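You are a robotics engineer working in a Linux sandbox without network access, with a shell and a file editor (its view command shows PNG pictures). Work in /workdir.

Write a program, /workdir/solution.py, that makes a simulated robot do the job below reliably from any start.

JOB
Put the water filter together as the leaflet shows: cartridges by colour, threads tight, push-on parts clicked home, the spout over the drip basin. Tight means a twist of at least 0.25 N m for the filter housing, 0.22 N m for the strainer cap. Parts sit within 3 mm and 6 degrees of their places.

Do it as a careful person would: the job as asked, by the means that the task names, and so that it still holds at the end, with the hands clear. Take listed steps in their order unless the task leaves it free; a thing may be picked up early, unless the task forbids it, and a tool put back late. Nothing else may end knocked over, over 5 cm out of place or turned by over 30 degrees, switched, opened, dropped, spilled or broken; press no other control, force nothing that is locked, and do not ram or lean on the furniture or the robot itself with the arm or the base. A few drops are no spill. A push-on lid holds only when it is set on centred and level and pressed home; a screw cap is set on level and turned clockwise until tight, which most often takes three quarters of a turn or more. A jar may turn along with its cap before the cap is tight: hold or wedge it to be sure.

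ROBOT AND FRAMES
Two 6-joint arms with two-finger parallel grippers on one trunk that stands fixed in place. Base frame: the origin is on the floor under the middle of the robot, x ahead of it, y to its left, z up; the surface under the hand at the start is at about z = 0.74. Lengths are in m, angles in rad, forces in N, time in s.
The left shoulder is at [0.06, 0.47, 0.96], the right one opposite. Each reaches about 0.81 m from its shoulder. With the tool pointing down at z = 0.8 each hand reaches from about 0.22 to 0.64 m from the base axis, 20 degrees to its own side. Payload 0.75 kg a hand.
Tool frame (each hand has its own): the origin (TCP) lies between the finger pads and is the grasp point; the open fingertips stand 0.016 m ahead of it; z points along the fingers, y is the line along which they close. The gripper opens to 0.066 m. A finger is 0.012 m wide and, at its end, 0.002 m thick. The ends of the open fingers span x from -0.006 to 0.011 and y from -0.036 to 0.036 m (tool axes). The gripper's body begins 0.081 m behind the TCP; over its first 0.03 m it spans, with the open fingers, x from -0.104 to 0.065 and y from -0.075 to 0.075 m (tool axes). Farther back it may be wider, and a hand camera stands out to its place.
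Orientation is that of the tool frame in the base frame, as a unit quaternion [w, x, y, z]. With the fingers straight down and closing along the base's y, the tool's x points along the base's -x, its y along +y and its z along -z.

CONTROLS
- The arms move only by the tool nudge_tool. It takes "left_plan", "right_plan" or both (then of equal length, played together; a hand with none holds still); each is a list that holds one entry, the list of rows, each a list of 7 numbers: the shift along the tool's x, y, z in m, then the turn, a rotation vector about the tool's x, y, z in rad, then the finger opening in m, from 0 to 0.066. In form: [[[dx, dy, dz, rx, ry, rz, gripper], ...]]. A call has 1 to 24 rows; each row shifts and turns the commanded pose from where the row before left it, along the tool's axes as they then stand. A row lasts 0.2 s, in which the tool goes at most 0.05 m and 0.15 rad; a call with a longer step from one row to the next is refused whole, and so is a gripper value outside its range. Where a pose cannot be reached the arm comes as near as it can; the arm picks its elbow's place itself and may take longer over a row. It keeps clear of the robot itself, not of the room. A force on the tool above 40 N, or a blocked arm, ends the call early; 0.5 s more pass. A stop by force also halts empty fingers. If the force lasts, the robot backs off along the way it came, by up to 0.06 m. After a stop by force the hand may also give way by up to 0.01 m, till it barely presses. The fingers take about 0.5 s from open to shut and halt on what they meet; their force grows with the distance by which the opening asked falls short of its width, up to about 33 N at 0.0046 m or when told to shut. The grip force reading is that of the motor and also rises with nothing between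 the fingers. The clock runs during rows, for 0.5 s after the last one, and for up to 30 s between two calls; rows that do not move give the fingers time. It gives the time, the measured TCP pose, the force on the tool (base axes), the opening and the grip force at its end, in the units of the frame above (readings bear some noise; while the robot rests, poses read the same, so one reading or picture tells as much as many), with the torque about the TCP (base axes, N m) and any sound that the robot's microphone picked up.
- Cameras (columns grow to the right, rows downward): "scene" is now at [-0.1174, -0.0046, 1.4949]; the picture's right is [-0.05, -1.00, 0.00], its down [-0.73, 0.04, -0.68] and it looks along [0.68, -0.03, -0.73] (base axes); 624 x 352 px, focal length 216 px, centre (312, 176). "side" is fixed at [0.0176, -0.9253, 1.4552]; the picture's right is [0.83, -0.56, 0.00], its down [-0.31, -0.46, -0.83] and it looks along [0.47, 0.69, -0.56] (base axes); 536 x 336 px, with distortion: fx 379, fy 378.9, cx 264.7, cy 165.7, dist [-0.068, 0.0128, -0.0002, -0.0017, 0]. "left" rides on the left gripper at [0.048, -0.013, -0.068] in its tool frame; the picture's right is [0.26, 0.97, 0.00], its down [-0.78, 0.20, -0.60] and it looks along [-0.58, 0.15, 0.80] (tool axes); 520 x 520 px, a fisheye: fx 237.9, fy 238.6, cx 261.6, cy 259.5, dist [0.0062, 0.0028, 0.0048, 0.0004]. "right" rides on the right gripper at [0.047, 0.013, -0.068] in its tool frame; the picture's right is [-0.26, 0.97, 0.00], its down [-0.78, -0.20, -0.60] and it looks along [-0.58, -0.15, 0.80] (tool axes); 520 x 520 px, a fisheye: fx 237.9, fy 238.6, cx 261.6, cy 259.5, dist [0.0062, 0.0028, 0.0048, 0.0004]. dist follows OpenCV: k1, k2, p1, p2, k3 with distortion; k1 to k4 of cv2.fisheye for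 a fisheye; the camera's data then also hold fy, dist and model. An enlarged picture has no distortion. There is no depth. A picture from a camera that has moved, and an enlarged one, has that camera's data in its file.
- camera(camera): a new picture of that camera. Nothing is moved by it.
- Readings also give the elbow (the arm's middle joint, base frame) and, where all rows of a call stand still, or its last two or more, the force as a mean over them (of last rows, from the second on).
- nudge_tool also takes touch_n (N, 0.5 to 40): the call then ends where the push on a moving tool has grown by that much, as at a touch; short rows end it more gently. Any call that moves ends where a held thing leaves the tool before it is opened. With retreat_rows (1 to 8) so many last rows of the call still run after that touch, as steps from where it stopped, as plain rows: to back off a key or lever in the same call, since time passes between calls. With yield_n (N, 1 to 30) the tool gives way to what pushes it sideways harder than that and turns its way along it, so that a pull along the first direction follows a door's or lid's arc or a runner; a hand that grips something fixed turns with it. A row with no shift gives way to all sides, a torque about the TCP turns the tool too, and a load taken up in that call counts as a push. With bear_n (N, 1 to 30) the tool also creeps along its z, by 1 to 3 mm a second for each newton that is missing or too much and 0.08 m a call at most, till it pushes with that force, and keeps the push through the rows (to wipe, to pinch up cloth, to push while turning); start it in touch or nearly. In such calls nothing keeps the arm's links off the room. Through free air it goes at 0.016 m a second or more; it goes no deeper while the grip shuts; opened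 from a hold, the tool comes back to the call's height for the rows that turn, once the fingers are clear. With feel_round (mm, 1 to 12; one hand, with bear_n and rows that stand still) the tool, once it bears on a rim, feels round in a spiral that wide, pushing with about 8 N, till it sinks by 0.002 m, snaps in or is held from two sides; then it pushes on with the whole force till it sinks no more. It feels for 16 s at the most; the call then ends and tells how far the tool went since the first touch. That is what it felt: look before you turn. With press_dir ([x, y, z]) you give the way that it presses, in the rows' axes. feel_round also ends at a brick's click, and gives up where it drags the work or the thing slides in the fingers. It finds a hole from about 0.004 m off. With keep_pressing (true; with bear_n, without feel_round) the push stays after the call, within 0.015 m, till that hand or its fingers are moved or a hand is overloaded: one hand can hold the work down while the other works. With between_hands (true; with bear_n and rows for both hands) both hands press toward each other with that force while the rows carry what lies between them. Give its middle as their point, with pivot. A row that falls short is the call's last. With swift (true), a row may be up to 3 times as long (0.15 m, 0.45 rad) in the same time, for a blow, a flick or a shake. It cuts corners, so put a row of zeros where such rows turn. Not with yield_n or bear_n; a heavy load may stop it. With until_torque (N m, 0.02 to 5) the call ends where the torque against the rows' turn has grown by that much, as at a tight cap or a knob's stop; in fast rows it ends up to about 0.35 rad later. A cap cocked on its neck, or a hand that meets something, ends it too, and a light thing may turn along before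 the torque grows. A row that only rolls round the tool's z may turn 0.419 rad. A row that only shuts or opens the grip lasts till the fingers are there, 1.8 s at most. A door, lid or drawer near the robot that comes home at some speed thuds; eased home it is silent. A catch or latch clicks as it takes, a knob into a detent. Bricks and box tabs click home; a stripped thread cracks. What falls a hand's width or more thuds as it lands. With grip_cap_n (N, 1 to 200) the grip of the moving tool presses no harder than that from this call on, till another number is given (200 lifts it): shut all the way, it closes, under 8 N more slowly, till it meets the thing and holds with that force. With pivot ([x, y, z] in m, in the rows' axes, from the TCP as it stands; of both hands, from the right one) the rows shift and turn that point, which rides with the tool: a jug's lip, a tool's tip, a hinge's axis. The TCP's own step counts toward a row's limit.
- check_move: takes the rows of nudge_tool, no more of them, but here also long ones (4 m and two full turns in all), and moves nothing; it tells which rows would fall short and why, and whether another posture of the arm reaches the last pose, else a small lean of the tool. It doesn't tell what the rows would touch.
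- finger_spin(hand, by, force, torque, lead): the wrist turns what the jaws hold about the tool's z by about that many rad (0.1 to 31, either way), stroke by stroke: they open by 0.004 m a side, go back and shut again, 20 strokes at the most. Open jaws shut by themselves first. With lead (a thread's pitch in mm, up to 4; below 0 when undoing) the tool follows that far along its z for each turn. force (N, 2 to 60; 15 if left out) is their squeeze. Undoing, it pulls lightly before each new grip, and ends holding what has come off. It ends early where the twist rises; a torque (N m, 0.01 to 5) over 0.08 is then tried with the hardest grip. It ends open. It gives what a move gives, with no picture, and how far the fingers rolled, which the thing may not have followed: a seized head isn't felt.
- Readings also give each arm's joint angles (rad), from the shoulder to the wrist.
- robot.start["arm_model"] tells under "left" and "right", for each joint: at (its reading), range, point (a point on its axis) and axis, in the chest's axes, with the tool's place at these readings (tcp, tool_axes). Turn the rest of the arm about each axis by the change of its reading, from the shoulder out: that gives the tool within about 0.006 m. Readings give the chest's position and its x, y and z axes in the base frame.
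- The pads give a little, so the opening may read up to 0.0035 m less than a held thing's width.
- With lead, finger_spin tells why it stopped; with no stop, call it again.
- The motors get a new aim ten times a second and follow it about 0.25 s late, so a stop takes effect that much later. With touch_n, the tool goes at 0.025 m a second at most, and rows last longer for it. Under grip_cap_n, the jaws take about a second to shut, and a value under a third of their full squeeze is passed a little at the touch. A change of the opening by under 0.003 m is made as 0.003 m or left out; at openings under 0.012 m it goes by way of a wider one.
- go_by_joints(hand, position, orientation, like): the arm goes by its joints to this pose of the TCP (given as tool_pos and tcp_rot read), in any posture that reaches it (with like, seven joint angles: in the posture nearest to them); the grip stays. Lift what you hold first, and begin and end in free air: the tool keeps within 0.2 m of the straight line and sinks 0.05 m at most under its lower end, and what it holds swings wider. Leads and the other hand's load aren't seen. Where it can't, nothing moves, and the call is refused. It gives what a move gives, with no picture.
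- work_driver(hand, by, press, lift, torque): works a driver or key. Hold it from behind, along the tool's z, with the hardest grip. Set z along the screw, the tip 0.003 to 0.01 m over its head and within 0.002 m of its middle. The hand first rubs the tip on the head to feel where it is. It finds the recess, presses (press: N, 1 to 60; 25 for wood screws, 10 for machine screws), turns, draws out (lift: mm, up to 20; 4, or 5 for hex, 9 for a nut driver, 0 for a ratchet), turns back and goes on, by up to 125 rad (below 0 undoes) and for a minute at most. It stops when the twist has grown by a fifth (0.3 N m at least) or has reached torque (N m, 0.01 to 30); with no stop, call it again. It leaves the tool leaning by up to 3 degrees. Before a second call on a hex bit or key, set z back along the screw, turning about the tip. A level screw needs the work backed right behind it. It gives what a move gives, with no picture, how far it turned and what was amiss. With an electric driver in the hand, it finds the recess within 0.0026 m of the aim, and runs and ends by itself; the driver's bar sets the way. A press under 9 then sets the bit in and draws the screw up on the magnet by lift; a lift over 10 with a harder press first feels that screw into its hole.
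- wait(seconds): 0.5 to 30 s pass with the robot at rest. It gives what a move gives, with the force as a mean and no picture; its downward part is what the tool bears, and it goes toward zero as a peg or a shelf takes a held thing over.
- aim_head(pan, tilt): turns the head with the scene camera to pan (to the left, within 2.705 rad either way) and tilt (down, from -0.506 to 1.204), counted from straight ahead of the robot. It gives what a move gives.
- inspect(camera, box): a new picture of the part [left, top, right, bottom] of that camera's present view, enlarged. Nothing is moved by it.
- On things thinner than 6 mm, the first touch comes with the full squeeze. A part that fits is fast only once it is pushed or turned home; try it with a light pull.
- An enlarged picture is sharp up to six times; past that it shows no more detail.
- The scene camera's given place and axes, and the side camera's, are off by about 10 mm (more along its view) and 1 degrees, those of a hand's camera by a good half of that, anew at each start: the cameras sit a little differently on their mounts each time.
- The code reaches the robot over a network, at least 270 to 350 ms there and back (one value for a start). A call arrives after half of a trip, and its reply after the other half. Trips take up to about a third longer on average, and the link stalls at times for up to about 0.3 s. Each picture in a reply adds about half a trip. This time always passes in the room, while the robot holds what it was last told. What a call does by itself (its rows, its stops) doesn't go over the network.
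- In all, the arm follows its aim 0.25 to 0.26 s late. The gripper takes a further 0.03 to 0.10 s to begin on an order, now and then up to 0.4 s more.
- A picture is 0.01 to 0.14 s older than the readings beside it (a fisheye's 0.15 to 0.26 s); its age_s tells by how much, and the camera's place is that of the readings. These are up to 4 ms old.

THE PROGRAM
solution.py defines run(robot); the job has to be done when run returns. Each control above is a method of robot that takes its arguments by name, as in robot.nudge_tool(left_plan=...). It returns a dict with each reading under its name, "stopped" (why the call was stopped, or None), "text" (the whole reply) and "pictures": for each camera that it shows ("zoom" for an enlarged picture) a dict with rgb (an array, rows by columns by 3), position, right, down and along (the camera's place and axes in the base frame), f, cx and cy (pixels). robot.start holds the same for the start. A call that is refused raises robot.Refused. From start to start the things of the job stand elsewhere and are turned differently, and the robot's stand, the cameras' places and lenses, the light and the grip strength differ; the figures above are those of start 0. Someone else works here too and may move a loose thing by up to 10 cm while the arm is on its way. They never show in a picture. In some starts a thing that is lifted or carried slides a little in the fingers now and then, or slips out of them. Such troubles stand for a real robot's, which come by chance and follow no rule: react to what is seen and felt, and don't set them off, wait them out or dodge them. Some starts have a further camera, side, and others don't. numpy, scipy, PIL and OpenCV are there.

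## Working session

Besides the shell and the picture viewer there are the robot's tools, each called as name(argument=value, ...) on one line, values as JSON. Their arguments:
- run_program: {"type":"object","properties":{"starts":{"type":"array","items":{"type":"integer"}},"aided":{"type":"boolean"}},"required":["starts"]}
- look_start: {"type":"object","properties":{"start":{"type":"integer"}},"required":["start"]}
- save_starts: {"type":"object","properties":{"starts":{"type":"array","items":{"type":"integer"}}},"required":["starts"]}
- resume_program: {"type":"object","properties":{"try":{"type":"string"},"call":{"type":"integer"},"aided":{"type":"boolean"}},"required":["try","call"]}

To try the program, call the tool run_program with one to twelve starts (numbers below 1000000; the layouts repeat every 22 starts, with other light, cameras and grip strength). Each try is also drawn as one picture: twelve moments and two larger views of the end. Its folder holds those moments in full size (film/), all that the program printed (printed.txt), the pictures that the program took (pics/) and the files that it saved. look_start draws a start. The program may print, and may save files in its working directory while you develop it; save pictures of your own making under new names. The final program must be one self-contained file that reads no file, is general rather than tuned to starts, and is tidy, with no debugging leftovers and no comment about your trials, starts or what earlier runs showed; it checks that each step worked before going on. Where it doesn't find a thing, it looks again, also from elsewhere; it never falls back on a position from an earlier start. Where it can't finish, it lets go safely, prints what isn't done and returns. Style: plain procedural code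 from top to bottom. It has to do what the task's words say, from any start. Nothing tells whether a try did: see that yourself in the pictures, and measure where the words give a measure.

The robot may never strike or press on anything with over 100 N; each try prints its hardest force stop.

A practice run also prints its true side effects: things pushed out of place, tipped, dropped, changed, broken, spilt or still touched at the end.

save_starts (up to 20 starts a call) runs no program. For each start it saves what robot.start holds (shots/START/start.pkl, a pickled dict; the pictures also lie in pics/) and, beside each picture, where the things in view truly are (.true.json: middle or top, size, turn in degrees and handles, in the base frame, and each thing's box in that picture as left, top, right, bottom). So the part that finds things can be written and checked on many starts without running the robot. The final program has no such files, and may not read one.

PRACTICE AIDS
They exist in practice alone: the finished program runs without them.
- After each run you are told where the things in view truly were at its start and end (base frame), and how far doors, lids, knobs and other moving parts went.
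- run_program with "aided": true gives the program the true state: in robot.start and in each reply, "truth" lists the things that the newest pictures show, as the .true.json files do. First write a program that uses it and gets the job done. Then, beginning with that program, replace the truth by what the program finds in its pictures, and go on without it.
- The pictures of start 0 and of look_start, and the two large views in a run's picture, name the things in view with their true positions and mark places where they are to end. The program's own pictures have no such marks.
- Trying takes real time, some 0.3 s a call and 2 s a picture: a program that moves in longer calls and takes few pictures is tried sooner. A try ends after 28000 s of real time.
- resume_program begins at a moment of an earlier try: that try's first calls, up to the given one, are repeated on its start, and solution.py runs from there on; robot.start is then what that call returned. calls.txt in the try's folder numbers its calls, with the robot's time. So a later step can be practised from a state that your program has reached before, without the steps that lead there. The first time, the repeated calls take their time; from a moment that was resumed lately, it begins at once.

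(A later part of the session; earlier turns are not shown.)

```bash
cd /workdir; cat src/d_pictures.py src/e_arm.py
```

```text
# ---------------------------------------------------------------- pictures


def make_view(picture):
    """A picture with its camera: T is the camera's pose, with x to the right, y down and z along the view."""
    axes = np.stack([picture["right"], picture["down"], picture["along"]], 1)
    view = dict(T=pose(picture["position"], Rotation.from_matrix(axes).as_matrix()),
                f=np.array([picture["f"], picture.get("fy", picture["f"])]),
                c=np.array([picture["cx"], picture["cy"]]) - 0.5,
                fisheye=picture["dist"] if picture.get("model") == "fisheye" else None,
                image=cv2.GaussianBlur(np.float32(picture["rgb"]), (0, 0), 0.7))
    view["usable"] = np.zeros(view["image"].shape[:2], np.uint8)
    view["usable"][2:-2, 2:-2] = 1
    if view["fisheye"] is not None:
        rows, columns = np.indices(view["usable"].shape)
        view["usable"][np.hypot(columns - view["c"][0], rows - view["c"][1]) > 1.12 * view["f"][0]] = 0
    return view


def project(view, points):
    p = apply(inv(view["T"]), points)
    if view["fisheye"] is None:
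        return p[..., :2] / np.maximum(p[..., 2:], 1e-4) * view["f"] + view["c"]
    r = np.maximum(np.linalg.norm(p[..., :2], axis=-1, keepdims=True), 1e-9)
    theta = np.arctan2(r, p[..., 2:])
    bent = theta * np.polyval([*view["fisheye"][::-1], 1], np.minimum(theta, 1.3) ** 2)
    return p[..., :2] / r * bent * view["f"] + view["c"]


def sample(image, pixels, how=cv2.INTER_LINEAR):
    """The image at an (n, m, 2) array of pixels; zero outside of it."""
    pixels = np.float32(np.clip(pixels, -50, 5000))
    return np.concatenate([cv2.remap(image, part, None, how) for part in np.array_split(pixels, len(pixels) // 30000 + 1)])


def in_view(view, points):
    return sample(view["usable"], project(view, points)[:, None], cv2.INTER_NEAREST)[:, 0] > 0


def shade(solids, eye, rays):
    """The colour that rays are expected to meet (nan where unknown), with the distance and the solid."""
    depth, index, level = cast(solids, eye, rays)
    table = np.array([COLOURS[s["colour"]] for s in solids] + [COLOURS["unknown"]], float)
    return table[index] * (0.75 + 0.25 * level[:, None]), depth, index


def visible_edges(view, solids, others):
    """The edges of solids that a view should show, each with the colour step expected across it."""
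    eye = view["T"][:3, 3]
    points, tangents, lengths, owner = outline(solids, eye)
    keep = np.flatnonzero(in_view(view, points))
    rays, distance = unit(points[keep] - eye), np.linalg.norm(points[keep] - eye, axis=1)
    across = np.cross(rays, tangents[keep])
    weight = np.clip(np.linalg.norm(across, axis=1) * lengths[keep] / distance * view["f"][0] / 4, 0, 1.5)
    across = unit(across)
    sides = [shade(solids + others, eye, unit(rays + k * across / view["f"][0])) for k in (-0.8, 0.8)]
    own = [(index == owner[keep]) & (abs(depth - distance) < 0.003 + 0.4 * np.array([s["half"][0] for s in solids])[owner[keep]])
           for _, depth, index in sides]
    covered = np.minimum(sides[0][1], sides[1][1]) < distance - 0.012
    step = np.log(sides[1][0]) - np.log(sides[0][0])
    good = (own[0] | own[1]) & ~covered & ~(np.linalg.norm(step, axis=1) < 0.2)
    keep, across = keep[good], across[good]
    pixels = project(view, points[keep])
    tangent = unit(project(view, points[keep] + 1e-4 * tangents[keep]) - pixels)
    normal = tangent[:, ::-1] * [1, -1]
    normal *= np.sign(np.sum(normal * (project(view, points[keep] + 1e-4 * across) - pixels), 1))[:, None]
    return dict(id=keep, points=points[keep], pixels=pixels, normal=normal, step=step[good], weight=weight[good])


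def edge_profiles(view, edges, reach):
    """How much the picture looks like each edge, at half-pixel steps along its normal."""
    offsets = np.arange(-2 * reach - 3, 2 * reach + 4) / 2
    pixels = edges["pixels"][:, None] + offsets[None, :, None] * edges["normal"][:, None]
    colours = sample(view["image"], pixels)
    usable = sample(view["usable"], pixels, cv2.INTER_NEAREST)
    slope = (colours[:, 4:] - colours[:, :-4]) / (colours.mean(1, keepdims=True) + 15)
    expected = np.nan_to_num(unit(edges["step"]))
    size = np.linalg.norm(slope, axis=2)
    along = np.maximum(np.einsum("nkc,nc->nk", slope, expected), 0)
    strength = np.where(np.isnan(edges["step"][:, :1]), 0.6 * size, along ** 3 / (size ** 2 + 1e-9))
    peak = np.zeros_like(strength)
    middle = strength[:, 1:-1]
    peak[:, 1:-1] = (middle >= strength[:, 2:]) & (middle > strength[:, :-2])
    bend = np.minimum(strength[:, 2:] + strength[:, :-2] - 2 * middle, -1e-9)
    where = offsets[3:-3] + np.clip((strength[:, :-2] - strength[:, 2:]) / bend / 4, -0.25, 0.25)
    score = peak[:, 1:-1] * middle ** 2 / (middle ** 2 + 0.12 ** 2) * usable[:, 1:-5] * usable[:, 5:-1]
    best = np.argsort(-score, 1)[:, :5]
    return np.take_along_axis(where, best, 1), np.take_along_axis(score, best, 1)


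def settle_edges(J, where, score, weight, u, prior_at, blurs):
    """Moves the parameters u till the edges lie on peaks of their profiles; returns u and the support."""
    for blur in blurs:
        pull = score * np.exp(-0.5 * ((where - (J @ u)[:, None]) / blur) ** 2)
        total = pull.sum(1) + 1e-9
        w = weight * total / (total + 0.25) / (2 * blur ** 2 + 2)
        u = np.linalg.solve(J.T @ (J * w[:, None]) + np.eye(len(u)), J.T @ (w * (pull * where).sum(1) / total) + prior_at)
    found = (score * np.exp(-0.5 * (where - (J @ u)[:, None]) ** 2)).max(1)
    return u, weight @ found - 0.5 * (u - prior_at) @ (u - prior_at), J.T @ (J * w[:, None])


def fit(views, solids, others, centre, freedom, reach=12, rounds=3):
    """The small motion of solids about centre that lays their edges on those of the pictures.

    The rows of freedom are the motions allowed (shift, then turn), each one standard deviation long.
    Returns the motion, the share of the expected edges that was found, their number and the information gained.
    """
    freedom = np.asarray(freedom, float)
    total, share, count, information = np.zeros(len(freedom)), 0.0, 0.0, None
    draws = np.random.default_rng(0).normal(size=(24, len(freedom)))
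    for stage in range(rounds):
        motion = twist(total @ freedom, centre)
        rows = []
        for view in views:
            edges = visible_edges(view, moved(motion, solids), others)
            if len(edges["id"]) > 3:
                back = apply(inv(motion), edges["points"])
                J = np.stack([np.sum((project(view, apply(twist((total + 0.01 * e) @ freedom, centre), back))
                                      - edges["pixels"]) * edges["normal"], 1) / 0.01 for e in np.eye(len(freedom))], 1)
                rows.append((J, *edge_profiles(view, edges, max(4, reach // 2 ** stage)), edges["weight"]))
        if not rows:
            return np.eye(4), 0.0, 0.0, None
        J, where, score, weight = [np.concatenate(column) for column in zip(*rows)]
        wide = max(4, reach // 2 ** stage) / 2
        starts = [(0 * total, np.geomspace(wide, 0.8, 12)), (0 * total, np.geomspace(1.5, 0.8, 6))]
        if stage == 0:
            scale = min(1.0, wide / (np.sqrt(np.mean(np.sum(J * J, 1))) + 1e-9))
            starts += [(scale * d, np.geomspace(max(wide / 3, 1), 0.8, 8)) for d in draws]
        u, support, information = max((settle_edges(J, where, score, weight, u, -total, blurs) for u, blurs in starts),
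                                      key=lambda result: result[1])
        total = total + u
        count = weight.sum()
        share = (support + 0.5 * total @ total) / count
    return twist(total @ freedom, centre), share, count, information


def free_motions(shift, angle):
    return np.diag([shift] * 3 + [angle] * 3)


# ---------------------------------------------------------------- the arms' geometry

SIDE = dict(left=-1, right=1)
UPPER_ARM, FOREARM, HAND_LENGTH = np.array([0.05955, 0, 0.3]), 0.3, 0.1998
ARMS = {}


def shoulder(hand):
    return np.array([0.06, -0.47 * SIDE[hand], 0.96])


def chain(hand, angles):
    """For joint angles (any stack of six): the tool's pose, a point on each joint's axis and these axes."""
    a = np.moveaxis(np.asarray(angles), -1, 0)
    waist = rot_z(a[0])
    fore = waist @ rot_y(a[1] + a[2])
    rolled = fore @ rot_z(a[3])
    R = rolled @ rot_y(a[4]) @ rot_z(a[5])
    elbow = shoulder(hand) + waist @ rot_y(a[1]) @ UPPER_ARM
    wrist = elbow + FOREARM * fore[..., 2]
    root = 0 * elbow + shoulder(hand)
    axes = [waist[..., 2], waist[..., 1], waist[..., 1], fore[..., 2], rolled[..., 1], R[..., 2]]
    return pose(wrist + HAND_LENGTH * R[..., 2], R), np.stack([root, root, elbow] + 3 * [wrist], -2), np.stack(axes, -2)


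def solve_chain(hand, T):
    """The joint angles, elbow up and wrist bent down, for tool poses; nan where out of reach."""
    w = T[..., :3, 3] - HAND_LENGTH * T[..., :3, 2] - shoulder(hand)
    upper, crook = np.linalg.norm(UPPER_ARM), np.arctan2(UPPER_ARM[0], UPPER_ARM[2])
    cosine = (np.sum(w * w, -1) - upper ** 2 - FOREARM ** 2) / (2 * upper * FOREARM)
    bend = np.arccos(np.where(abs(cosine) <= 1, cosine, np.nan))
    raised = np.arctan2(np.hypot(w[..., 0], w[..., 1]), w[..., 2]) - crook
    raised = raised - np.arctan2(FOREARM * np.sin(bend), upper + FOREARM * np.cos(bend))
    M = np.swapaxes(rot_z(heading(w)) @ rot_y(raised + bend + crook), -1, -2) @ T[..., :3, :3]
    return np.stack([heading(w), raised, bend + crook, heading(M[..., 2]), np.arccos(np.clip(M[..., 2, 2], -1, 1)),
                     np.arctan2(M[..., 2, 1], -M[..., 2, 0])], -1)


def jacobian(hand, angles, point):
    """How each joint shifts a point of the tool and turns the tool."""
    _, points, axes = chain(hand, angles)
    return np.hstack([np.cross(axes, point - points), axes]).T


def loads(hand, angles):
    """The torque of the arm's own weight about each joint."""
    T, points, axes = chain(hand, angles)
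    masses = [(1, 8, 0.35 * points[..., 1, :] + 0.65 * points[..., 2, :]), (2, 8, (points[..., 2, :] + points[..., 3, :]) / 2),
              (5, 7, T[..., :3, 3] + T[..., :3, :3] @ [-0.012, 0, -0.105])]
    return sum(weight * np.cross(axes, centre[..., None, :] - points)[..., 2] * -(np.arange(6) <= last).astype(float)
               for last, weight, centre in masses)


# An arm's faults: six joint offsets, six sags under load, the shift of its stand and the turn of its camera.
FAULT_USUAL = np.concatenate([np.zeros(6), [0, 0, 0, -0.01, -0.015, 0], np.zeros(6)])
FAULT_SPREAD = np.concatenate([[0.04, 0.02, 0.02, 0.05, 0.05, 0.05], [1e-6, 0.001, 0.002, 0.01, 0.01, 0.01], [0.02] * 3, [0.008] * 3])


def true_pose(hand, angles, faults=None):
    """Where the tool really is when the joints read these angles."""
    faults = ARMS[hand]["faults"] if faults is None else faults
    return shifted(chain(hand, angles + faults[:6] + faults[6:12] * loads(hand, angles))[0], faults[12:15])


def angles_for(hand, T):
    """What the joints have to read for the tool to be really at T."""
    faults = ARMS[hand]["faults"]
    angles = solve_chain(hand, shifted(T, -faults[12:15]))
    return angles - faults[:6] - faults[6:12] * loads(hand, angles - faults[:6])


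def tool(hand):
    return true_pose(hand, ARMS[hand]["angles"])


def mount(hand, faults=None):
    """The camera's pose in the tool's frame. Its turn is reckoned about the fingertips, whose place in the picture is known."""
    faults = ARMS[hand]["faults"] if faults is None else faults
    return turned_about(np.array([FINGER_X, 0, FINGER_END]), turn(faults[15:])) @ ARMS[hand]["mount"]


def learn_faults(hand):
    """Fits the arm's faults to all places from which its camera has seen the base."""
    arm = ARMS[hand]
    angles, cameras, weights = [np.array(column) for column in zip(*arm["sightings"])]

    def misfit(u):
        faults = FAULT_USUAL + u * FAULT_SPREAD
        off = cameras @ inv(true_pose(hand, angles, faults) @ mount(hand, faults))
        shift = np.einsum("nij,nj->ni", off[:, :3], cameras[:, :, 3]) - cameras[:, :3, 3]
        return np.append(np.einsum("nij,nj->ni", weights, np.hstack([shift, turn_vector(off[:, :3, :3])])), u)

    best = least_squares(misfit, (arm["faults"] - FAULT_USUAL) / FAULT_SPREAD, loss="soft_l1", f_scale=2)
    arm["faults"] = FAULT_USUAL + best.x * FAULT_SPREAD
    return best.fun[:6 * len(angles)].reshape(-1, 6)


# ---------------------------------------------------------------- moving the arms

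DROOP = np.array([0, 0.0027, 0.0023, 0, 0.008, 0])
PLAY = np.array([0.0045, 0.0065, 0.005, 0.001, 0.001, 0.002])
PLAY_PER_LOAD = np.array([0, 0.0008, 0, 0, 0, 0])
SOFTNESS = np.array([0.015, 0.0038, 0.0038, 0.018, 0.014, 0.02])
HEARD = dict(clicks=0)


def quaternion_pose(p, q):
    return pose(p, Rotation.from_quat(np.roll(q, -1)).as_matrix())


def note_readings(reply):
    HEARD["clicks"] += any(word in str(reply.get("heard")) for word in ("snap", "click"))
    for hand, arm in ARMS.items():
        arm["read"] = quaternion_pose(reply[hand + "_tool_pos"], reply[hand + "_tcp_rot"])
        told = np.array(reply[hand + "_joint angles"])[[0, 1, 3, 4, 5, 6]] * ([1, 1, 1, 1, 1, 1] if hand == "right" else [-1, 1, 1, -1, 1, -1])
        arm["angles"] = told + joint_step(hand, told, arm["read"])
        arm["gap"] = reply[hand + "_finger_gap"]
        arm["wrench"] = np.append(reply.get(hand + "_mean force", reply[hand + "_ft_force"]), reply[hand + "_torque"])


def joint_step(hand, angles, T):
    """The small change of the angles that brings the chain's tool to T."""
    now = chain(hand, angles)[0]
    scale = np.array([1, 1, 1, 0.15, 0.15, 0.15])
    J = jacobian(hand, angles, now[:3, 3]) * scale[:, None]
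    return np.linalg.solve(J.T @ J + 1e-4 * np.eye(6), J.T @ (difference(T, now) * scale))


def meet_arms(robot):
    for hand in SIDE:
        ARMS[hand] = dict(faults=FAULT_USUAL, sightings=[], way=np.zeros(6), bias=np.zeros(6), opening=WIDE_OPEN, holds=None, unsure=True)
    note_readings(robot.start)
    for hand, arm in ARMS.items():
        arm["aim"] = arm["angles"].copy()
        arm["lens"] = make_view(robot.start["pictures"][hand])
        arm["told_mount"] = arm["mount"] = inv(arm["read"]) @ arm["lens"]["T"]


def lag(hand, angles, way):
    """How far the joints come to rest from their aim: they droop, and friction holds them back on their way."""
    load = loads(hand, angles)
    return DROOP * load - way * (PLAY + PLAY_PER_LOAD * abs(load))


def send(robot, hand, aims, **options):
    """Commands the joint angles aims, one row for each (more where the step is too long), and notes the readings."""
    arm, rows = ARMS[hand], []
    before = chain(hand, arm["aim"])[0]
    for T in chain(hand, np.array(aims))[0]:
        step = inv(before) @ T
        turned = turn_vector(step[:3, :3])
        count = int(max(np.linalg.norm(step[:3, 3]) / 0.048, np.linalg.norm(turned) / 0.145)) + 1
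        rows += [[*(turn(-turned * k / count) @ step[:3, 3] / count), *(turned / count), arm["opening"]] for k in range(count)]
        before = T
    for first in range(0, len(rows), 24):
        reply = robot.nudge_tool(**{hand + "_plan": [np.array(rows[first:first + 24]).tolist()]}, **options)
        note_readings(reply)
        if reply["stopped"]:
            break
    arm["aim"] = np.array(aims[-1])
    if reply["stopped"] or "out of reach" in reply["text"]:
        arm.update(aim=arm["angles"].copy(), way=np.zeros(6), bias=np.zeros(6), unsure=True)
    return reply


def follow(robot, hand, path, rest=1, free=True, **options):
    """Takes the joints through the angles of path, one row for each, with their lag allowed for.

    A move that ends in free air tells how much the lag differs from what was expected.
    """
    arm, aims = ARMS[hand], []
    turning_point = arm["angles"]
    for angles in path:
        going = abs(angles - turning_point) > 0.002
        arm["way"] = np.where(going, np.sign(angles - turning_point), arm["way"])
        turning_point = np.where(going, angles, turning_point)
        aims.append(angles - lag(hand, angles, arm["way"]) - arm["bias"])
    reply = send(robot, hand, aims + aims[-1:] * rest, **options)
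    if free and not reply["stopped"]:
        arm["bias"] = np.clip(arm["bias"] + 0.6 * (arm["angles"] - path[-1]), -0.03, 0.03)
    return reply


def settle_aim(robot, hand, angles):
    """Goes to these angles by the joints, after which the commanded pose is known exactly."""
    T = chain(hand, angles)[0]
    told = np.insert(angles, 2, 0) * [SIDE[hand], 1, 1, 1, SIDE[hand], 1, SIDE[hand]]
    note_readings(robot.go_by_joints(hand=hand, position=T[:3, 3].tolist(), like=told.tolist(),
                                     orientation=np.roll(Rotation.from_matrix(T[:3, :3]).as_quat(), 1).tolist()))
    ARMS[hand].update(aim=angles, way=np.zeros(6), bias=np.zeros(6), unsure=False)


def creep(robot, hand, step, rows=1):
    """Moves the joints by a small step from where they are, taking up the play of those that turn round."""
    arm = ARMS[hand]
    way = np.where(step != 0, np.sign(step), arm["way"])
    start = arm["aim"] + 0.9 * (lag(hand, arm["angles"], arm["way"]) - lag(hand, arm["angles"], way))
    arm["way"] = way
    return send(robot, hand, [start + step * min(k / rows, 1) for k in range(1, rows + 2)])


def correct(robot, hand, goal, point, within):
    """One step that brings a point riding with the tool towards its goal, sparing joints that would move too little.

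    within is what counts as near enough sideways, in height and in tilt. Returns False if it is near enough already.
    """
    arm = ARMS[hand]
    scale = 1 / np.repeat(within, [2, 1, 3])
    now = tool(hand) @ pose(point)
    error = difference(goal @ pose(point), now)
    rows = int(np.linalg.norm(error[:3]) / 0.003) + 1
    error = error * scale
    if max(np.hypot(*error[:2]), abs(error[2]), np.linalg.norm(error[3:])) < 1:
        return False
    J = jacobian(hand, arm["angles"], now[:3, 3]) * scale[:, None]
    options = []
    for moving in itertools.product((False, True), repeat=6):
        step = np.linalg.solve((J * moving).T @ (J * moving) + np.eye(6) / (0.02 * rows) ** 2, (J * moving).T @ error)
        doubt = np.where(step * arm["way"] > 0, 0.0003, 0.15 * PLAY + 0.0003) * moving
        options.append((np.sum((error - J @ step) ** 2) + np.sum((J * doubt) ** 2), step))
    creep(robot, hand, min(options, key=lambda option: option[0])[1], rows)
    return True


def trim(robot, hand, goal, point, within=(0.001, 0.0012, 1.5 * DEG)):
    for _ in range(3):
        if not correct(robot, hand, goal, point, within):
            break


def push(robot, hand, point, force):
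    """Pushes straight down through a point of the tool, by aiming each soft joint beyond where it is, and eases off."""
    arm = ARMS[hand]
    torques = jacobian(hand, arm["angles"], apply(tool(hand), point))[:3].T @ (-force * UP)
    slack = arm["angles"] - lag(hand, arm["angles"], 0)
    full = arm["angles"] - lag(hand, arm["angles"], np.tanh(torques)) + SOFTNESS * torques
    send(robot, hand, [*np.linspace(arm["aim"], full, 8), full, full, full])
    send(robot, hand, np.linspace(arm["aim"], slack, 5))
    arm["way"] = np.zeros(6)


def set_opening(robot, hand, opening, **options):
    ARMS[hand]["opening"] = float(np.clip(opening, 0, WIDE_OPEN))
    send(robot, hand, [ARMS[hand]["aim"]] * 2, **options)


def joint_line(hand, start, end, pace=1.0):
    """Angles from start to end, one for each row, setting off and arriving gently."""
    poses = chain(hand, np.linspace(start, end, 9))[0]
    steps = inv(poses[:-1]) @ poses[1:]
    rows = 8 * max(np.linalg.norm(steps[:, :3, 3], axis=1).max() / 0.042, np.linalg.norm(turn_vector(steps[:, :3, :3]), axis=1).max() / 0.12,
                   abs(end - start).max() / 1.2) / pace
    speed = np.minimum(1, np.minimum(np.arange(1, int(rows) + 4), np.arange(int(rows) + 3, 0, -1)) / 2.5)
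    return start + (end - start) * (np.cumsum(speed) / speed.sum())[:, None]


def straight_line(start, end, stride):
    """Poses from start to end, one for each row."""
    step = difference(end, start)
    count = int(max(np.linalg.norm(step[:3]), 0.3 * np.linalg.norm(step[3:])) / stride) + 1
    return np.array([twist(step * k / count, start[:3, 3]) @ start for k in range(1, count + 1)])


def slide(robot, hand, goal, stride=0.012, **options):
    """Moves the tool straight to goal."""
    path = angles_for(hand, straight_line(tool(hand), goal, stride))
    path = path[~np.isnan(path).any(1)]
    return follow(robot, hand, path if len(path) else [ARMS[hand]["angles"]], **options)


# ---------------------------------------------------------------- the hands' cameras


def hand_view(hand, picture):
    view = make_view(picture)
    read = view["T"] @ inv(ARMS[hand]["told_mount"])
    view["angles"] = ARMS[hand]["angles"] + joint_step(hand, ARMS[hand]["angles"], read)
    view["tool"] = true_pose(hand, view["angles"])
    view["T"] = view["tool"] @ mount(hand)
    return view


def look(robot, hand):
    ARMS[hand]["view"] = hand_view(hand, robot.camera(camera=hand)["pictures"][hand])
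    return ARMS[hand]["view"]


def look_closely(robot, hand, points):
    """An enlarged picture from a hand's camera that shows these points."""
    pixels = project(dict(ARMS[hand]["lens"], T=tool(hand) @ mount(hand)), points)
    low, high = pixels.min(0), pixels.max(0)
    half = np.clip((high - low).max() / 2 + 12, 105, 150)
    middle = np.clip((low + high) / 2, half + 1, 519 - half)
    reply = robot.inspect(camera=hand, box=np.append(middle - half, middle + half).tolist())
    return hand_view(hand, reply["pictures"]["zoom"])
```

```bash
cd /workdir; cat src/f_find.py src/g_plan.py src/h_survey.py
```

```text
# ---------------------------------------------------------------- finding things by their colours

CLASSES = [name for name in COLOURS if name not in ("unknown", "chrome")]


def colour_space(rgb):
    logs = np.log(np.float32(rgb) + 6)
    return np.stack([logs.mean(-1), logs[..., 0] - logs[..., 1], logs[..., 1] - logs[..., 2]], -1)


def classify(view):
    """Adds to a view how well each pixel fits each class of colour. The table gives the white balance."""
    image = cv2.GaussianBlur(view["image"], (0, 0), 0.8)
    pixels = image[view["usable"] > 0][::7]
    tones = colour_space(pixels)
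    brown = pixels[(abs(tones[:, 1] - 0.33) < 0.2) & (abs(tones[:, 2] - 0.33) < 0.2)]
    if len(brown) > 0.08 * len(pixels):
        gain = COLOURS["table"] / np.median(brown, 0)
    else:
        gain = COLOURS["white"] / np.percentile(pixels, 80, 0)
    tones = colour_space(image * gain)
    fits = []
    for name in CLASSES:
        off = tones - colour_space(COLOURS[name])
        fits.append(np.exp(-0.5 * (off[..., 0] / np.where(off[..., 0] > 0, 0.25, 0.4)) ** 2
                           - 0.5 * (off[..., 1] ** 2 + off[..., 2] ** 2) / (0.11 + 0.12 * np.ptp(COLOURS[name]) / 130) ** 2))
    fits = np.stack(fits, -1)
    view["fits"] = np.float32(fits / (fits.max(-1, keepdims=True) + 0.01))
    view["open"] = view["usable"].copy()
    return view


def template(solids, eye, size=26):
    """Points on the visible faces of solids and just beside them: place, class, sign and weight."""
    centre = np.mean([s["T"][:3, 3] for s in solids], 0)
    R = turn_onto(UP, unit(centre - eye))
    corners = (outline(solids, eye)[0] - eye) @ R
    low, high = (corners[:, :2] / corners[:, 2:]).min(0), (corners[:, :2] / corners[:, 2:]).max(0)
    pitch = np.sqrt(np.prod(high - low)) / size
    grid = np.stack(np.meshgrid(*[np.arange(a - 2 * pitch, b + 2.5 * pitch, pitch) for a, b in zip(low, high)], [1.0]), -1)[:, :, 0]
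    rays = unit(grid.reshape(-1, 3)) @ R.T
    depth, index, _ = cast(solids, eye, rays)
    away, (rows, columns) = distance_transform_edt((index < 0).reshape(grid.shape[:2]), return_indices=True)
    away, nearest = away.ravel(), (rows * grid.shape[1] + columns).ravel()
    kinds = np.array([CLASSES.index(s["colour"]) if s["colour"] in CLASSES else -1 for s in solids])[index[nearest]]
    keep = (kinds >= 0) & ((away == 0) | (abs(away - 2) < 0.5))
    kinds, inside = kinds[keep], away[keep] == 0
    weight = np.where(inside, np.bincount(kinds, inside)[kinds].clip(1) ** -0.5, 1.0)
    weight = np.where(inside, 0.65 * weight / weight[inside].sum(), 0.35 / max((~inside).sum(), 1))
    return eye + rays[keep] * depth[nearest][keep, None], kinds, inside, weight


def agreement(view, pattern, shifts):
    """How well a template fits a view, from 0 to 1, at each of some shifts. What is hidden counts as undecided."""
    points, kinds, inside, weight = pattern
    pixels = np.rint(project(view, points + shifts[:, None])).astype(int)
    columns, rows = pixels[..., 0].clip(0, view["open"].shape[1] - 1), pixels[..., 1].clip(0, view["open"].shape[0] - 1)
    fits = view["fits"][rows, columns, kinds]
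    return np.where(view["open"][rows, columns] > 0, np.where(inside, fits, 1 - fits), np.where(inside, 0.35, 0.7)) @ weight / weight.sum()


def search(view, solids, poses, spread, step):
    """The best fit of solids among these poses, each shifted over the table by up to spread: score and pose."""
    ticks = np.linspace(-spread, spread, 2 * int(spread / step) + 1)
    shifts = np.stack(np.meshgrid(ticks, ticks, [0.0]), -1).reshape(-1, 3)
    best = (0.0, poses[0])
    for T in poses:
        pattern = template(moved(T, solids), view["T"][:3, 3])
        few = np.random.default_rng(0).choice(len(pattern[3]), 24, p=pattern[3] / pattern[3].sum())
        likely = shifts[np.argsort(-agreement(view, [column[few] for column in pattern[:3]] + [np.ones(24)], shifts))[:20]]
        scores = agreement(view, pattern, likely)
        if scores.max() > best[0]:
            best = (scores.max(), shifted(T, likely[scores.argmax()]))
    return best


# ---------------------------------------------------------------- planning: postures, grips and ways

ROOM = dict(parts=[], fixtures=[])
BACK_OFF, LIFT, REGRIP_COST = 0.055, 0.04, 6


def leaning(azimuth, lean):
    """The tool's axes when it points down and, by lean, outwards along azimuth."""
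    return rot_z(azimuth) @ rot_y(-lean) @ DOWNWARD


def rest_angles(hand):
    return solve_chain(hand, pose([0.27, -0.62 * SIDE[hand], 1.1], leaning(-35 * DEG * SIDE[hand], 0)))


def strain(angles):
    """How awkward postures are; infinite where the arm cannot take them."""
    _, raised, elbow, forearm, wrist, roll = np.moveaxis(angles, -1, 0)
    fine = (raised < 1.17) & (elbow > 0.5) & (elbow < 2.95) & (abs(forearm) < 2.7) & (wrist > 0.22) & (wrist < 2.1) & (abs(roll) < 2.93)
    cost = (np.maximum(1 - elbow, 0) / 0.35) ** 2 + (np.maximum(0.55 - wrist, 0) / 0.22) ** 2 + (forearm / 1.8) ** 2 + (roll / 2.8) ** 4
    return np.where(fine, cost, np.inf)


def within_reach(hand, T):
    """Angles for pose T, drawn in towards the shoulder and stood more upright as far as it takes."""
    inward = unit((shoulder(hand) - T[:3, 3]) * [1, 1, 0])
    tried = [(shift + 0.12 * share, pose(T[:3, 3] + shift * inward, turn(share * turn_vector(turn_onto(T[:3, 2], -UP))) @ T[:3, :3]))
             for shift in np.arange(-0.06, 0.4, 0.01) for share in (0, 0.25, 0.5, 1)]
    angles = angles_for(hand, np.array([T for _, T in tried]))
    return angles[np.argmin(np.array([abs(change) for change, _ in tried]) + 0.01 * strain(angles))]


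def shape_of(part):
    return moved(part["T"], SHAPES[part["kind"]])


def surroundings(*left_out):
    """The solids of everything on the table, but for some parts and what the hands hold."""
    held = [arm["holds"] for arm in ARMS.values()]
    parts = [part for part in ROOM["parts"] if part["T"] is not None and not any(part is other for other in [*left_out, *held])]
    return TRUNK + moved(ROOM["base"], BASE) + ROOM["fixtures"] + [solid for part in parts for solid in shape_of(part)]


def clearance(tools, balls, solids, floor=TABLE_TOP):
    """For each of a stack of poses, how far the balls that ride with it stay from the solids and the table."""
    points = apply(tools, balls[:, :3])
    flat = points.reshape(-1, 3)
    gap = flat[:, 2] - floor
    for s in solids:
        near = np.flatnonzero(np.sum((flat - s["T"][:3, 3]) ** 2, 1) < (bulk(s) + 0.075) ** 2)
        gap[near] = np.minimum(gap[near], distance_to([s], flat[near]))
    return (gap.reshape(points.shape[:2]) - balls[:, 3]).min(1)


def part_balls(kind, T=np.eye(4)):
    """Points on a part's surface, as balls of no size."""
    points = outline(moved(T, SHAPES[kind]), np.array([1.0, 0.3, 0.2]))[0]
    _, first = np.unique(np.rint(points / 0.011), axis=0, return_index=True)
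    return np.column_stack([points[first], np.zeros(len(first))])


def opening_for(width):
    return min(width + 0.018, WIDE_OPEN)


@functools.cache
def grips(kind):
    """All ways to grip a part: the tool's poses in the part's frame, the widths, and which are fit for mounting."""
    found = []
    for middle, closing, width, depth, for_mounting in grip_lines(kind):
        across = UP if abs(closing[2]) < 0.5 else np.eye(3)[0]
        for sign in (1, -1)[:1 + (len(spins(kind)) == 1)]:
            axes = np.stack([np.cross(sign * closing, -across), sign * closing, -across], 1)
            tools = pose(middle, axes @ rot_y(np.arange(-180, 180, 7.5) * DEG)) @ pose([-FINGER_X, 0, -depth])
            balls = hand_balls(opening_for(width))
            room = np.min([clearance(tools @ pose([0, 0, -back]), balls, SHAPES[kind], -1) for back in (0, 0.015, 0.03)], 0)
            found += [(T, width, for_mounting) for T in tools[room > 0.003]]
    return [np.array(column) for column in zip(*found)]


def tool_costs(hand, tools, width, solids, rise, margin=0.002):
    """What it costs to have the tool at each of these poses, to lift it by rise and to back it off with open fingers."""
    cost = np.full(len(tools), np.inf)
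    some = (tools[:, 2, 2] < -0.1) & (abs(tools[:, 2, 1]) < 0.87)
    cost[some] = sum(share * strain(angles_for(hand, T)) for share, T in
                     ((1, tools[some]), (0.3, tools[some] @ pose([0, 0, -BACK_OFF])), (0.5, shifted(tools[some], rise * UP))))
    some = np.isfinite(cost)
    if some.any():
        at, balls = tools[some], hand_balls(opening_for(width))
        tips = clearance(at, balls[:8], solids)
        body = np.min([clearance(at, balls[8:], solids), clearance(shifted(at, rise / 2 * UP), balls, solids)]
                      + [clearance(at @ pose([0, 0, -back]), balls, solids) for back in (BACK_OFF / 2, BACK_OFF)], 0)
        cost[some] += ((np.arccos(-at[:, 2, 2]) / (45 * DEG)) ** 3 + 6 * at[:, 2, 1] ** 2 + 2 * np.maximum(at[:, 2, 0], 0) ** 0.5
                       + np.where((tips > margin - 0.0055) & (body > margin), (np.maximum(0.016 - body, 0) / 0.008) ** 2, np.inf))
    return cost


def grip_costs(hand, kind, T, solids, wanted, rise=LIFT):
    """What each of the wanted grips costs with the part at T, at its best spin; and the tool's pose for it."""
    tools, widths, _ = grips(kind)
    tools = T @ pose(R=rot_z(spins(kind))) @ tools[:, None]
    cost = np.full(tools.shape[:2], np.inf)
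    for width in np.unique(widths[wanted]):
        some = wanted & (widths == width)
        cost[some] = tool_costs(hand, tools[some].reshape(-1, 4, 4), width, solids, rise).reshape(some.sum(), -1)
    return cost.min(1), tools[np.arange(len(cost)), cost.argmin(1)]


def seat_of(part):
    return ROOM["base"] @ part["seat"]


def seatings(part):
    """The poses in which a part may be put on, each with its cost: spout and elbow can be swivelled once they are on."""
    yaws = dict(spout=(0, 30, 60, 90), elbow=(0, -45, 45, 90)).get(part["kind"], (0,))
    return [(seat_of(part) @ pose(R=rot_z(yaw * DEG)), (2.5 + abs(yaw) / 45) * (yaw != 0)) for yaw in yaws]


def headroom(part):
    """How high over its seat a part is brought in."""
    return HEADROOM.get(part["kind"], part["sink"] + 0.012)


def lift_for(part):
    """How far a part is lifted when it is taken: right off its seat if it is on there."""
    on_seat = "seat" in part and np.linalg.norm((part["T"] - seat_of(part))[:2, 3]) < 0.02
    return max(headroom(part), LIFT) if on_seat else LIFT


def upright(T):
    return T[2, 2] > 0.9


def resting_places(part, solids):
    """Free places where a part can be set down between two grips, upright or lying as it does now."""
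    kind = part["kind"]
    ways = [rot_z(yaw * DEG) for yaw in range(0, 360 // len(spins(kind)), 30)]
    wanted = [8 if len(ways) == 1 else 3] * len(ways)
    if not upright(part["T"]):
        ways += [rot_z(yaw * DEG) @ part["T"][:3, :3] for yaw in range(0, 360, 45)]
        wanted += [1] * 8
    places = []
    for R, count in zip(ways, wanted):
        low = part_balls(kind, pose(R=R))[:, 2].min()
        spots = pose(np.array([(x, y, TABLE_TOP - low) for x in np.arange(0.24, 0.6, 0.03) for y in np.arange(-0.42, 0.43, 0.03)]), R)
        free = clearance(spots, part_balls(kind), solids, -1)
        worth = np.minimum(free, 0.06) - 0.1 * np.hypot(spots[:, 0, 3] - 0.36, spots[:, 1, 3])
        chosen = []
        for k in np.argsort(-worth):
            if free[k] > 0.02 and len(chosen) < count and all(np.linalg.norm(spots[k, :3, 3] - T[:3, 3]) > 0.07 for T in chosen):
                chosen.append(spots[k])
        places += chosen
    return places


def plan_grip(part):
    """The next move of a part: the hand, the tool's pose, the grip's width and where to set it down (None: on its seat)."""
    kind, solids = part["kind"], surroundings(part)
    _, widths, for_mounting = grips(kind)
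    here, tools = [np.array(column) for column in zip(*[grip_costs(hand, kind, part["T"], solids, widths > 0, lift_for(part)) for hand in SIDE])]
    onward = np.min([[grip_costs(hand, kind, T, solids, for_mounting, headroom(part))[0] + extra for hand in SIDE]
                     for T, extra in seatings(part)], 0)
    via, places = np.full(onward.shape, -1), []
    if (here + onward).min() > REGRIP_COST + 1 and kind != "spout":
        places = resting_places(part, solids)
        useful = np.isfinite(here).any(0) | np.isfinite(onward).any(0) | for_mounting
        there = np.array([[grip_costs(hand, kind, T, solids, useful)[0] for hand in SIDE] for T in places])
        for _ in range(2 if places else 0):
            through = there + (there + onward).min((1, 2), keepdims=True) + REGRIP_COST
            via = np.where(through.min(0) < onward, through.argmin(0), via)
            onward = np.minimum(onward, through.min(0))
    best = np.unravel_index(np.argmin(here + onward), here.shape)
    if np.isinf(here[best] + onward[best]):
        return None
    return list(SIDE)[best[0]], tools[best], widths[best[1]], places[via[best]] if via[best] >= 0 else None


def way_clearance(hand, path, solids):
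    """How far the hand, what it holds and the forearm stay from everything along a path of angles."""
    arm = ARMS[hand]
    balls = hand_balls(max(arm["gap"], arm["opening"]))
    if arm["holds"] is not None:
        balls = np.vstack([balls, part_balls(arm["holds"]["kind"], arm["grip"])])
    joints = chain(hand, path)[1] + arm["faults"][12:15]
    forearm = pose(joints[:, 3], np.eye(3)), pose((joints[:, 3] + joints[:, 2]) / 2, np.eye(3))
    return np.min([clearance(true_pose(hand, path), balls, solids)]
                  + [clearance(T, np.array([[0, 0, 0, 0.045]]), solids) for T in forearm], 0)


def plan_way(hand, goal):
    """Joint angles to pass on the way to the angles goal: straight there if that is clear, else over the top."""
    start, solids = ARMS[hand]["angles"], surroundings()
    ends = true_pose(hand, np.array([start, goal]))
    ways = [[start, goal]]
    for height in (0.86, 0.92, 0.98, 1.05, 1.12):
        for inward in (0, 0.1):
            over = [within_reach(hand, shifted(T, max(height - T[2, 3], 0) * UP + inward * unit((shoulder(hand) - T[:3, 3]) * [1, 1, 0])))
                    for T in ends]
            ways += [[start, over[0], goal], [start, over[1], goal], [start, *over, goal]]
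    at_ends = np.minimum(way_clearance(hand, np.array([start, goal]), solids), 0.03)
    best = (-np.inf, None)
    for way in ways:
        path = np.vstack([np.linspace(a, b, int(abs(b - a).max() / 0.06) + 8) for a, b in zip(way, way[1:])])
        places = true_pose(hand, path)[:, :3, 3]
        wanted = np.min([np.minimum(end + 0.3 * np.linalg.norm(places - T[:3, 3], axis=1), 0.03) for end, T in zip(at_ends, ends)], 0)
        short = (way_clearance(hand, path, solids) - wanted).min()
        if short > -0.002:
            return way
        best = max(best, (short, way), key=lambda option: option[0])
    return best[1]


def travel(robot, hand, angles):
    """Takes the hand to these angles, clear of everything; the other arm makes way first."""
    for other in ARMS:
        if other != hand and abs(ARMS[other]["angles"] - rest_angles(other)).max() > 0.1:
            park(robot, other)
    way = plan_way(hand, angles)
    pace = 1.0 if ARMS[hand]["holds"] is None else 0.8
    return follow(robot, hand, np.vstack([joint_line(hand, a, b, pace) for a, b in zip(way, way[1:]) if abs(b - a).max() > 1e-4]))


def park(robot, hand):
    way = plan_way(hand, rest_angles(hand))
    follow(robot, hand, np.vstack([joint_line(hand, a, b) for a, b in zip(way, way[1:])]), rest=0)
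    settle_aim(robot, hand, rest_angles(hand))
# ---------------------------------------------------------------- getting to know the room and the arms

BASE_MIDDLE = np.array([-0.035, -0.04, 0])


def scene_view(picture):
    view = make_view(picture)
    view["T"] = ROOM["scene_error"] @ view["T"]
    return view


def scene_closely(robot, point, focal=900):
    """An enlarged picture from the head's camera round a point."""
    lens = ROOM["scene_lens"]
    size = np.array(lens["usable"].shape[::-1])
    half = size * lens["f"][0] / focal / 2
    middle = np.clip(project(lens, point), half, size - half)
    return scene_view(robot.inspect(camera="scene", box=np.append(middle - half, middle + half).tolist())["pictures"]["zoom"])


def find_base(robot):
    """Finds the base and, since it stands level on the table, sets the head's camera right by it."""
    robot.aim_head(pan=0, tilt=0.87)
    ROOM["scene_error"] = np.eye(4)
    lens = ROOM["scene_lens"] = classify(scene_view(robot.camera(camera="scene")["pictures"]["scene"]))
    guesses = [search(lens, BASE, [pose([x, y, PLATE_TOP], rot_z(yaw * DEG)) for yaw in range(-20, 21, 5)], 0.08, 0.008)
               for x in (0.45, 0.6) for y in (-0.15, 0, 0.15)]
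    for _, T in sorted(guesses, key=lambda guess: -guess[0]):
        view = scene_closely(robot, apply(T, BASE_MIDDLE), 1000)
        motion, share, _, _ = fit([view], moved(T, BASE), TABLE, apply(T, BASE_MIDDLE), free_motions(0.012, 0.025), 32, 4)
        if share > 0.5:
            seen, eye = motion @ T, view["T"][:3, 3]
            ray = turn_onto(seen[:3, 2], UP) @ (seen[:3, 3] - eye)
            ROOM["base"] = pose(eye + ray * (PLATE_TOP - eye[2]) / ray[2], levelled(seen)[:3, :3])
            ROOM["scene_error"] = ROOM["base"] @ inv(seen)
            lens["T"] = ROOM["scene_error"] @ lens["T"]
            return True
    return False


def hide_dark(view):
    """Leaves the broad dark patches of a picture, which are the robot's own, out of use."""
    dark = cv2.morphologyEx(np.uint8(view["image"].max(2) < 55), cv2.MORPH_OPEN, np.ones((19, 19), np.uint8))
    return dict(view, usable=view["usable"] * (1 - cv2.dilate(dark, np.ones((13, 13), np.uint8))))


def learn_mount(hand, views):
    """Finds how the camera sits on the hand from where it shows the fingertips."""
    arm = ARMS[hand]
    merged = dict(views[0], T=arm["told_mount"], image=np.mean([view["image"] for view in views], 0))
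    backdrop = [box(3, 3, 0.3, 0.4, "white")]
    guesses = [pose(0.005 * merged["T"][:3, :3] @ shift) for shift in itertools.product((-2, -1, 0, 1, 2), (-2, -1, 0, 1, 2), (-1, 1))]
    fits = [(fit([merged], moved(T, fingertips(arm["gap"])), backdrop, np.zeros(3), 0.006 * np.eye(6)[:3], 20), T) for T in guesses]
    (motion, share, _, _), T = max(fits, key=lambda result: result[0][1])
    arm["mount"] = inv(motion @ T) @ arm["told_mount"]
    return share


def sight_base(hand, view, doubt):
    """Finds the base in a picture from a hand and keeps the camera's place by it, to learn the arm's faults from."""
    arm = ARMS[hand]
    camera = true_pose(hand, view["angles"]) @ mount(hand)
    view = dict(view, T=camera)
    others = TABLE + moved(true_pose(hand, view["angles"]), fingers(arm["gap"]))
    freedom = free_motions(0.002 + 0.2 * doubt, doubt)
    ticks = [0] if doubt < 0.03 else [-0.06, 0, 0.06]
    guesses = [turned_about(camera[:3, 3], turn(camera[:3, :3] @ [a, b, 0])) for a in ticks for b in ticks]
    fits = [(fit([view], moved(T @ ROOM["base"], BASE), others, camera[:3, 3], freedom, 24, 4), T) for T in guesses]
    (motion, share, count, information), T = max(fits, key=lambda result: result[0][1] * result[0][2] ** 0.5)
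    if share < 0.55 or count < 120:
        return False
    spread = freedom.T @ np.linalg.inv(information + 0.01 * np.eye(6)) @ freedom * 4 + free_motions(0.001, 0.0035) ** 2
    arm["sightings"].append((view["angles"], inv(motion @ T) @ camera, np.linalg.inv(np.linalg.cholesky(spread))))
    learn_faults(hand)
    return True


def learn_arm(robot, hand):
    """Looks at the base from several postures, to learn how the hand and its camera really stand."""
    middle, views = apply(ROOM["base"], BASE_MIDDLE), []
    for swing, lean, roll in ((0, 5, 0), (-35, 20, 0), (-25, 42, 20), (0, 38, 0), (25, 42, -20), (35, 20, 0), (0, 15, 45), (0, 15, -45)):
        azimuth = heading(middle - shoulder(hand)) + swing * DEG
        place = middle + rot_z(azimuth) @ [-0.075 - 0.0008 * lean, 0, 0.18]
        angles = within_reach(hand, pose(place, leaning(azimuth, lean * DEG) @ rot_z(roll * DEG)))
        follow(robot, hand, joint_line(hand, ARMS[hand]["angles"], angles), rest=2)
        views.append(look(robot, hand))
    if learn_mount(hand, views) < 0.4:
        return False
    for _ in range(2):
        views = [view for view in views if not sight_base(hand, hide_dark(view), 0.05 if len(ARMS[hand]["sightings"]) < 2 else 0.015)]
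    return len(ARMS[hand]["sightings"]) >= 4
```

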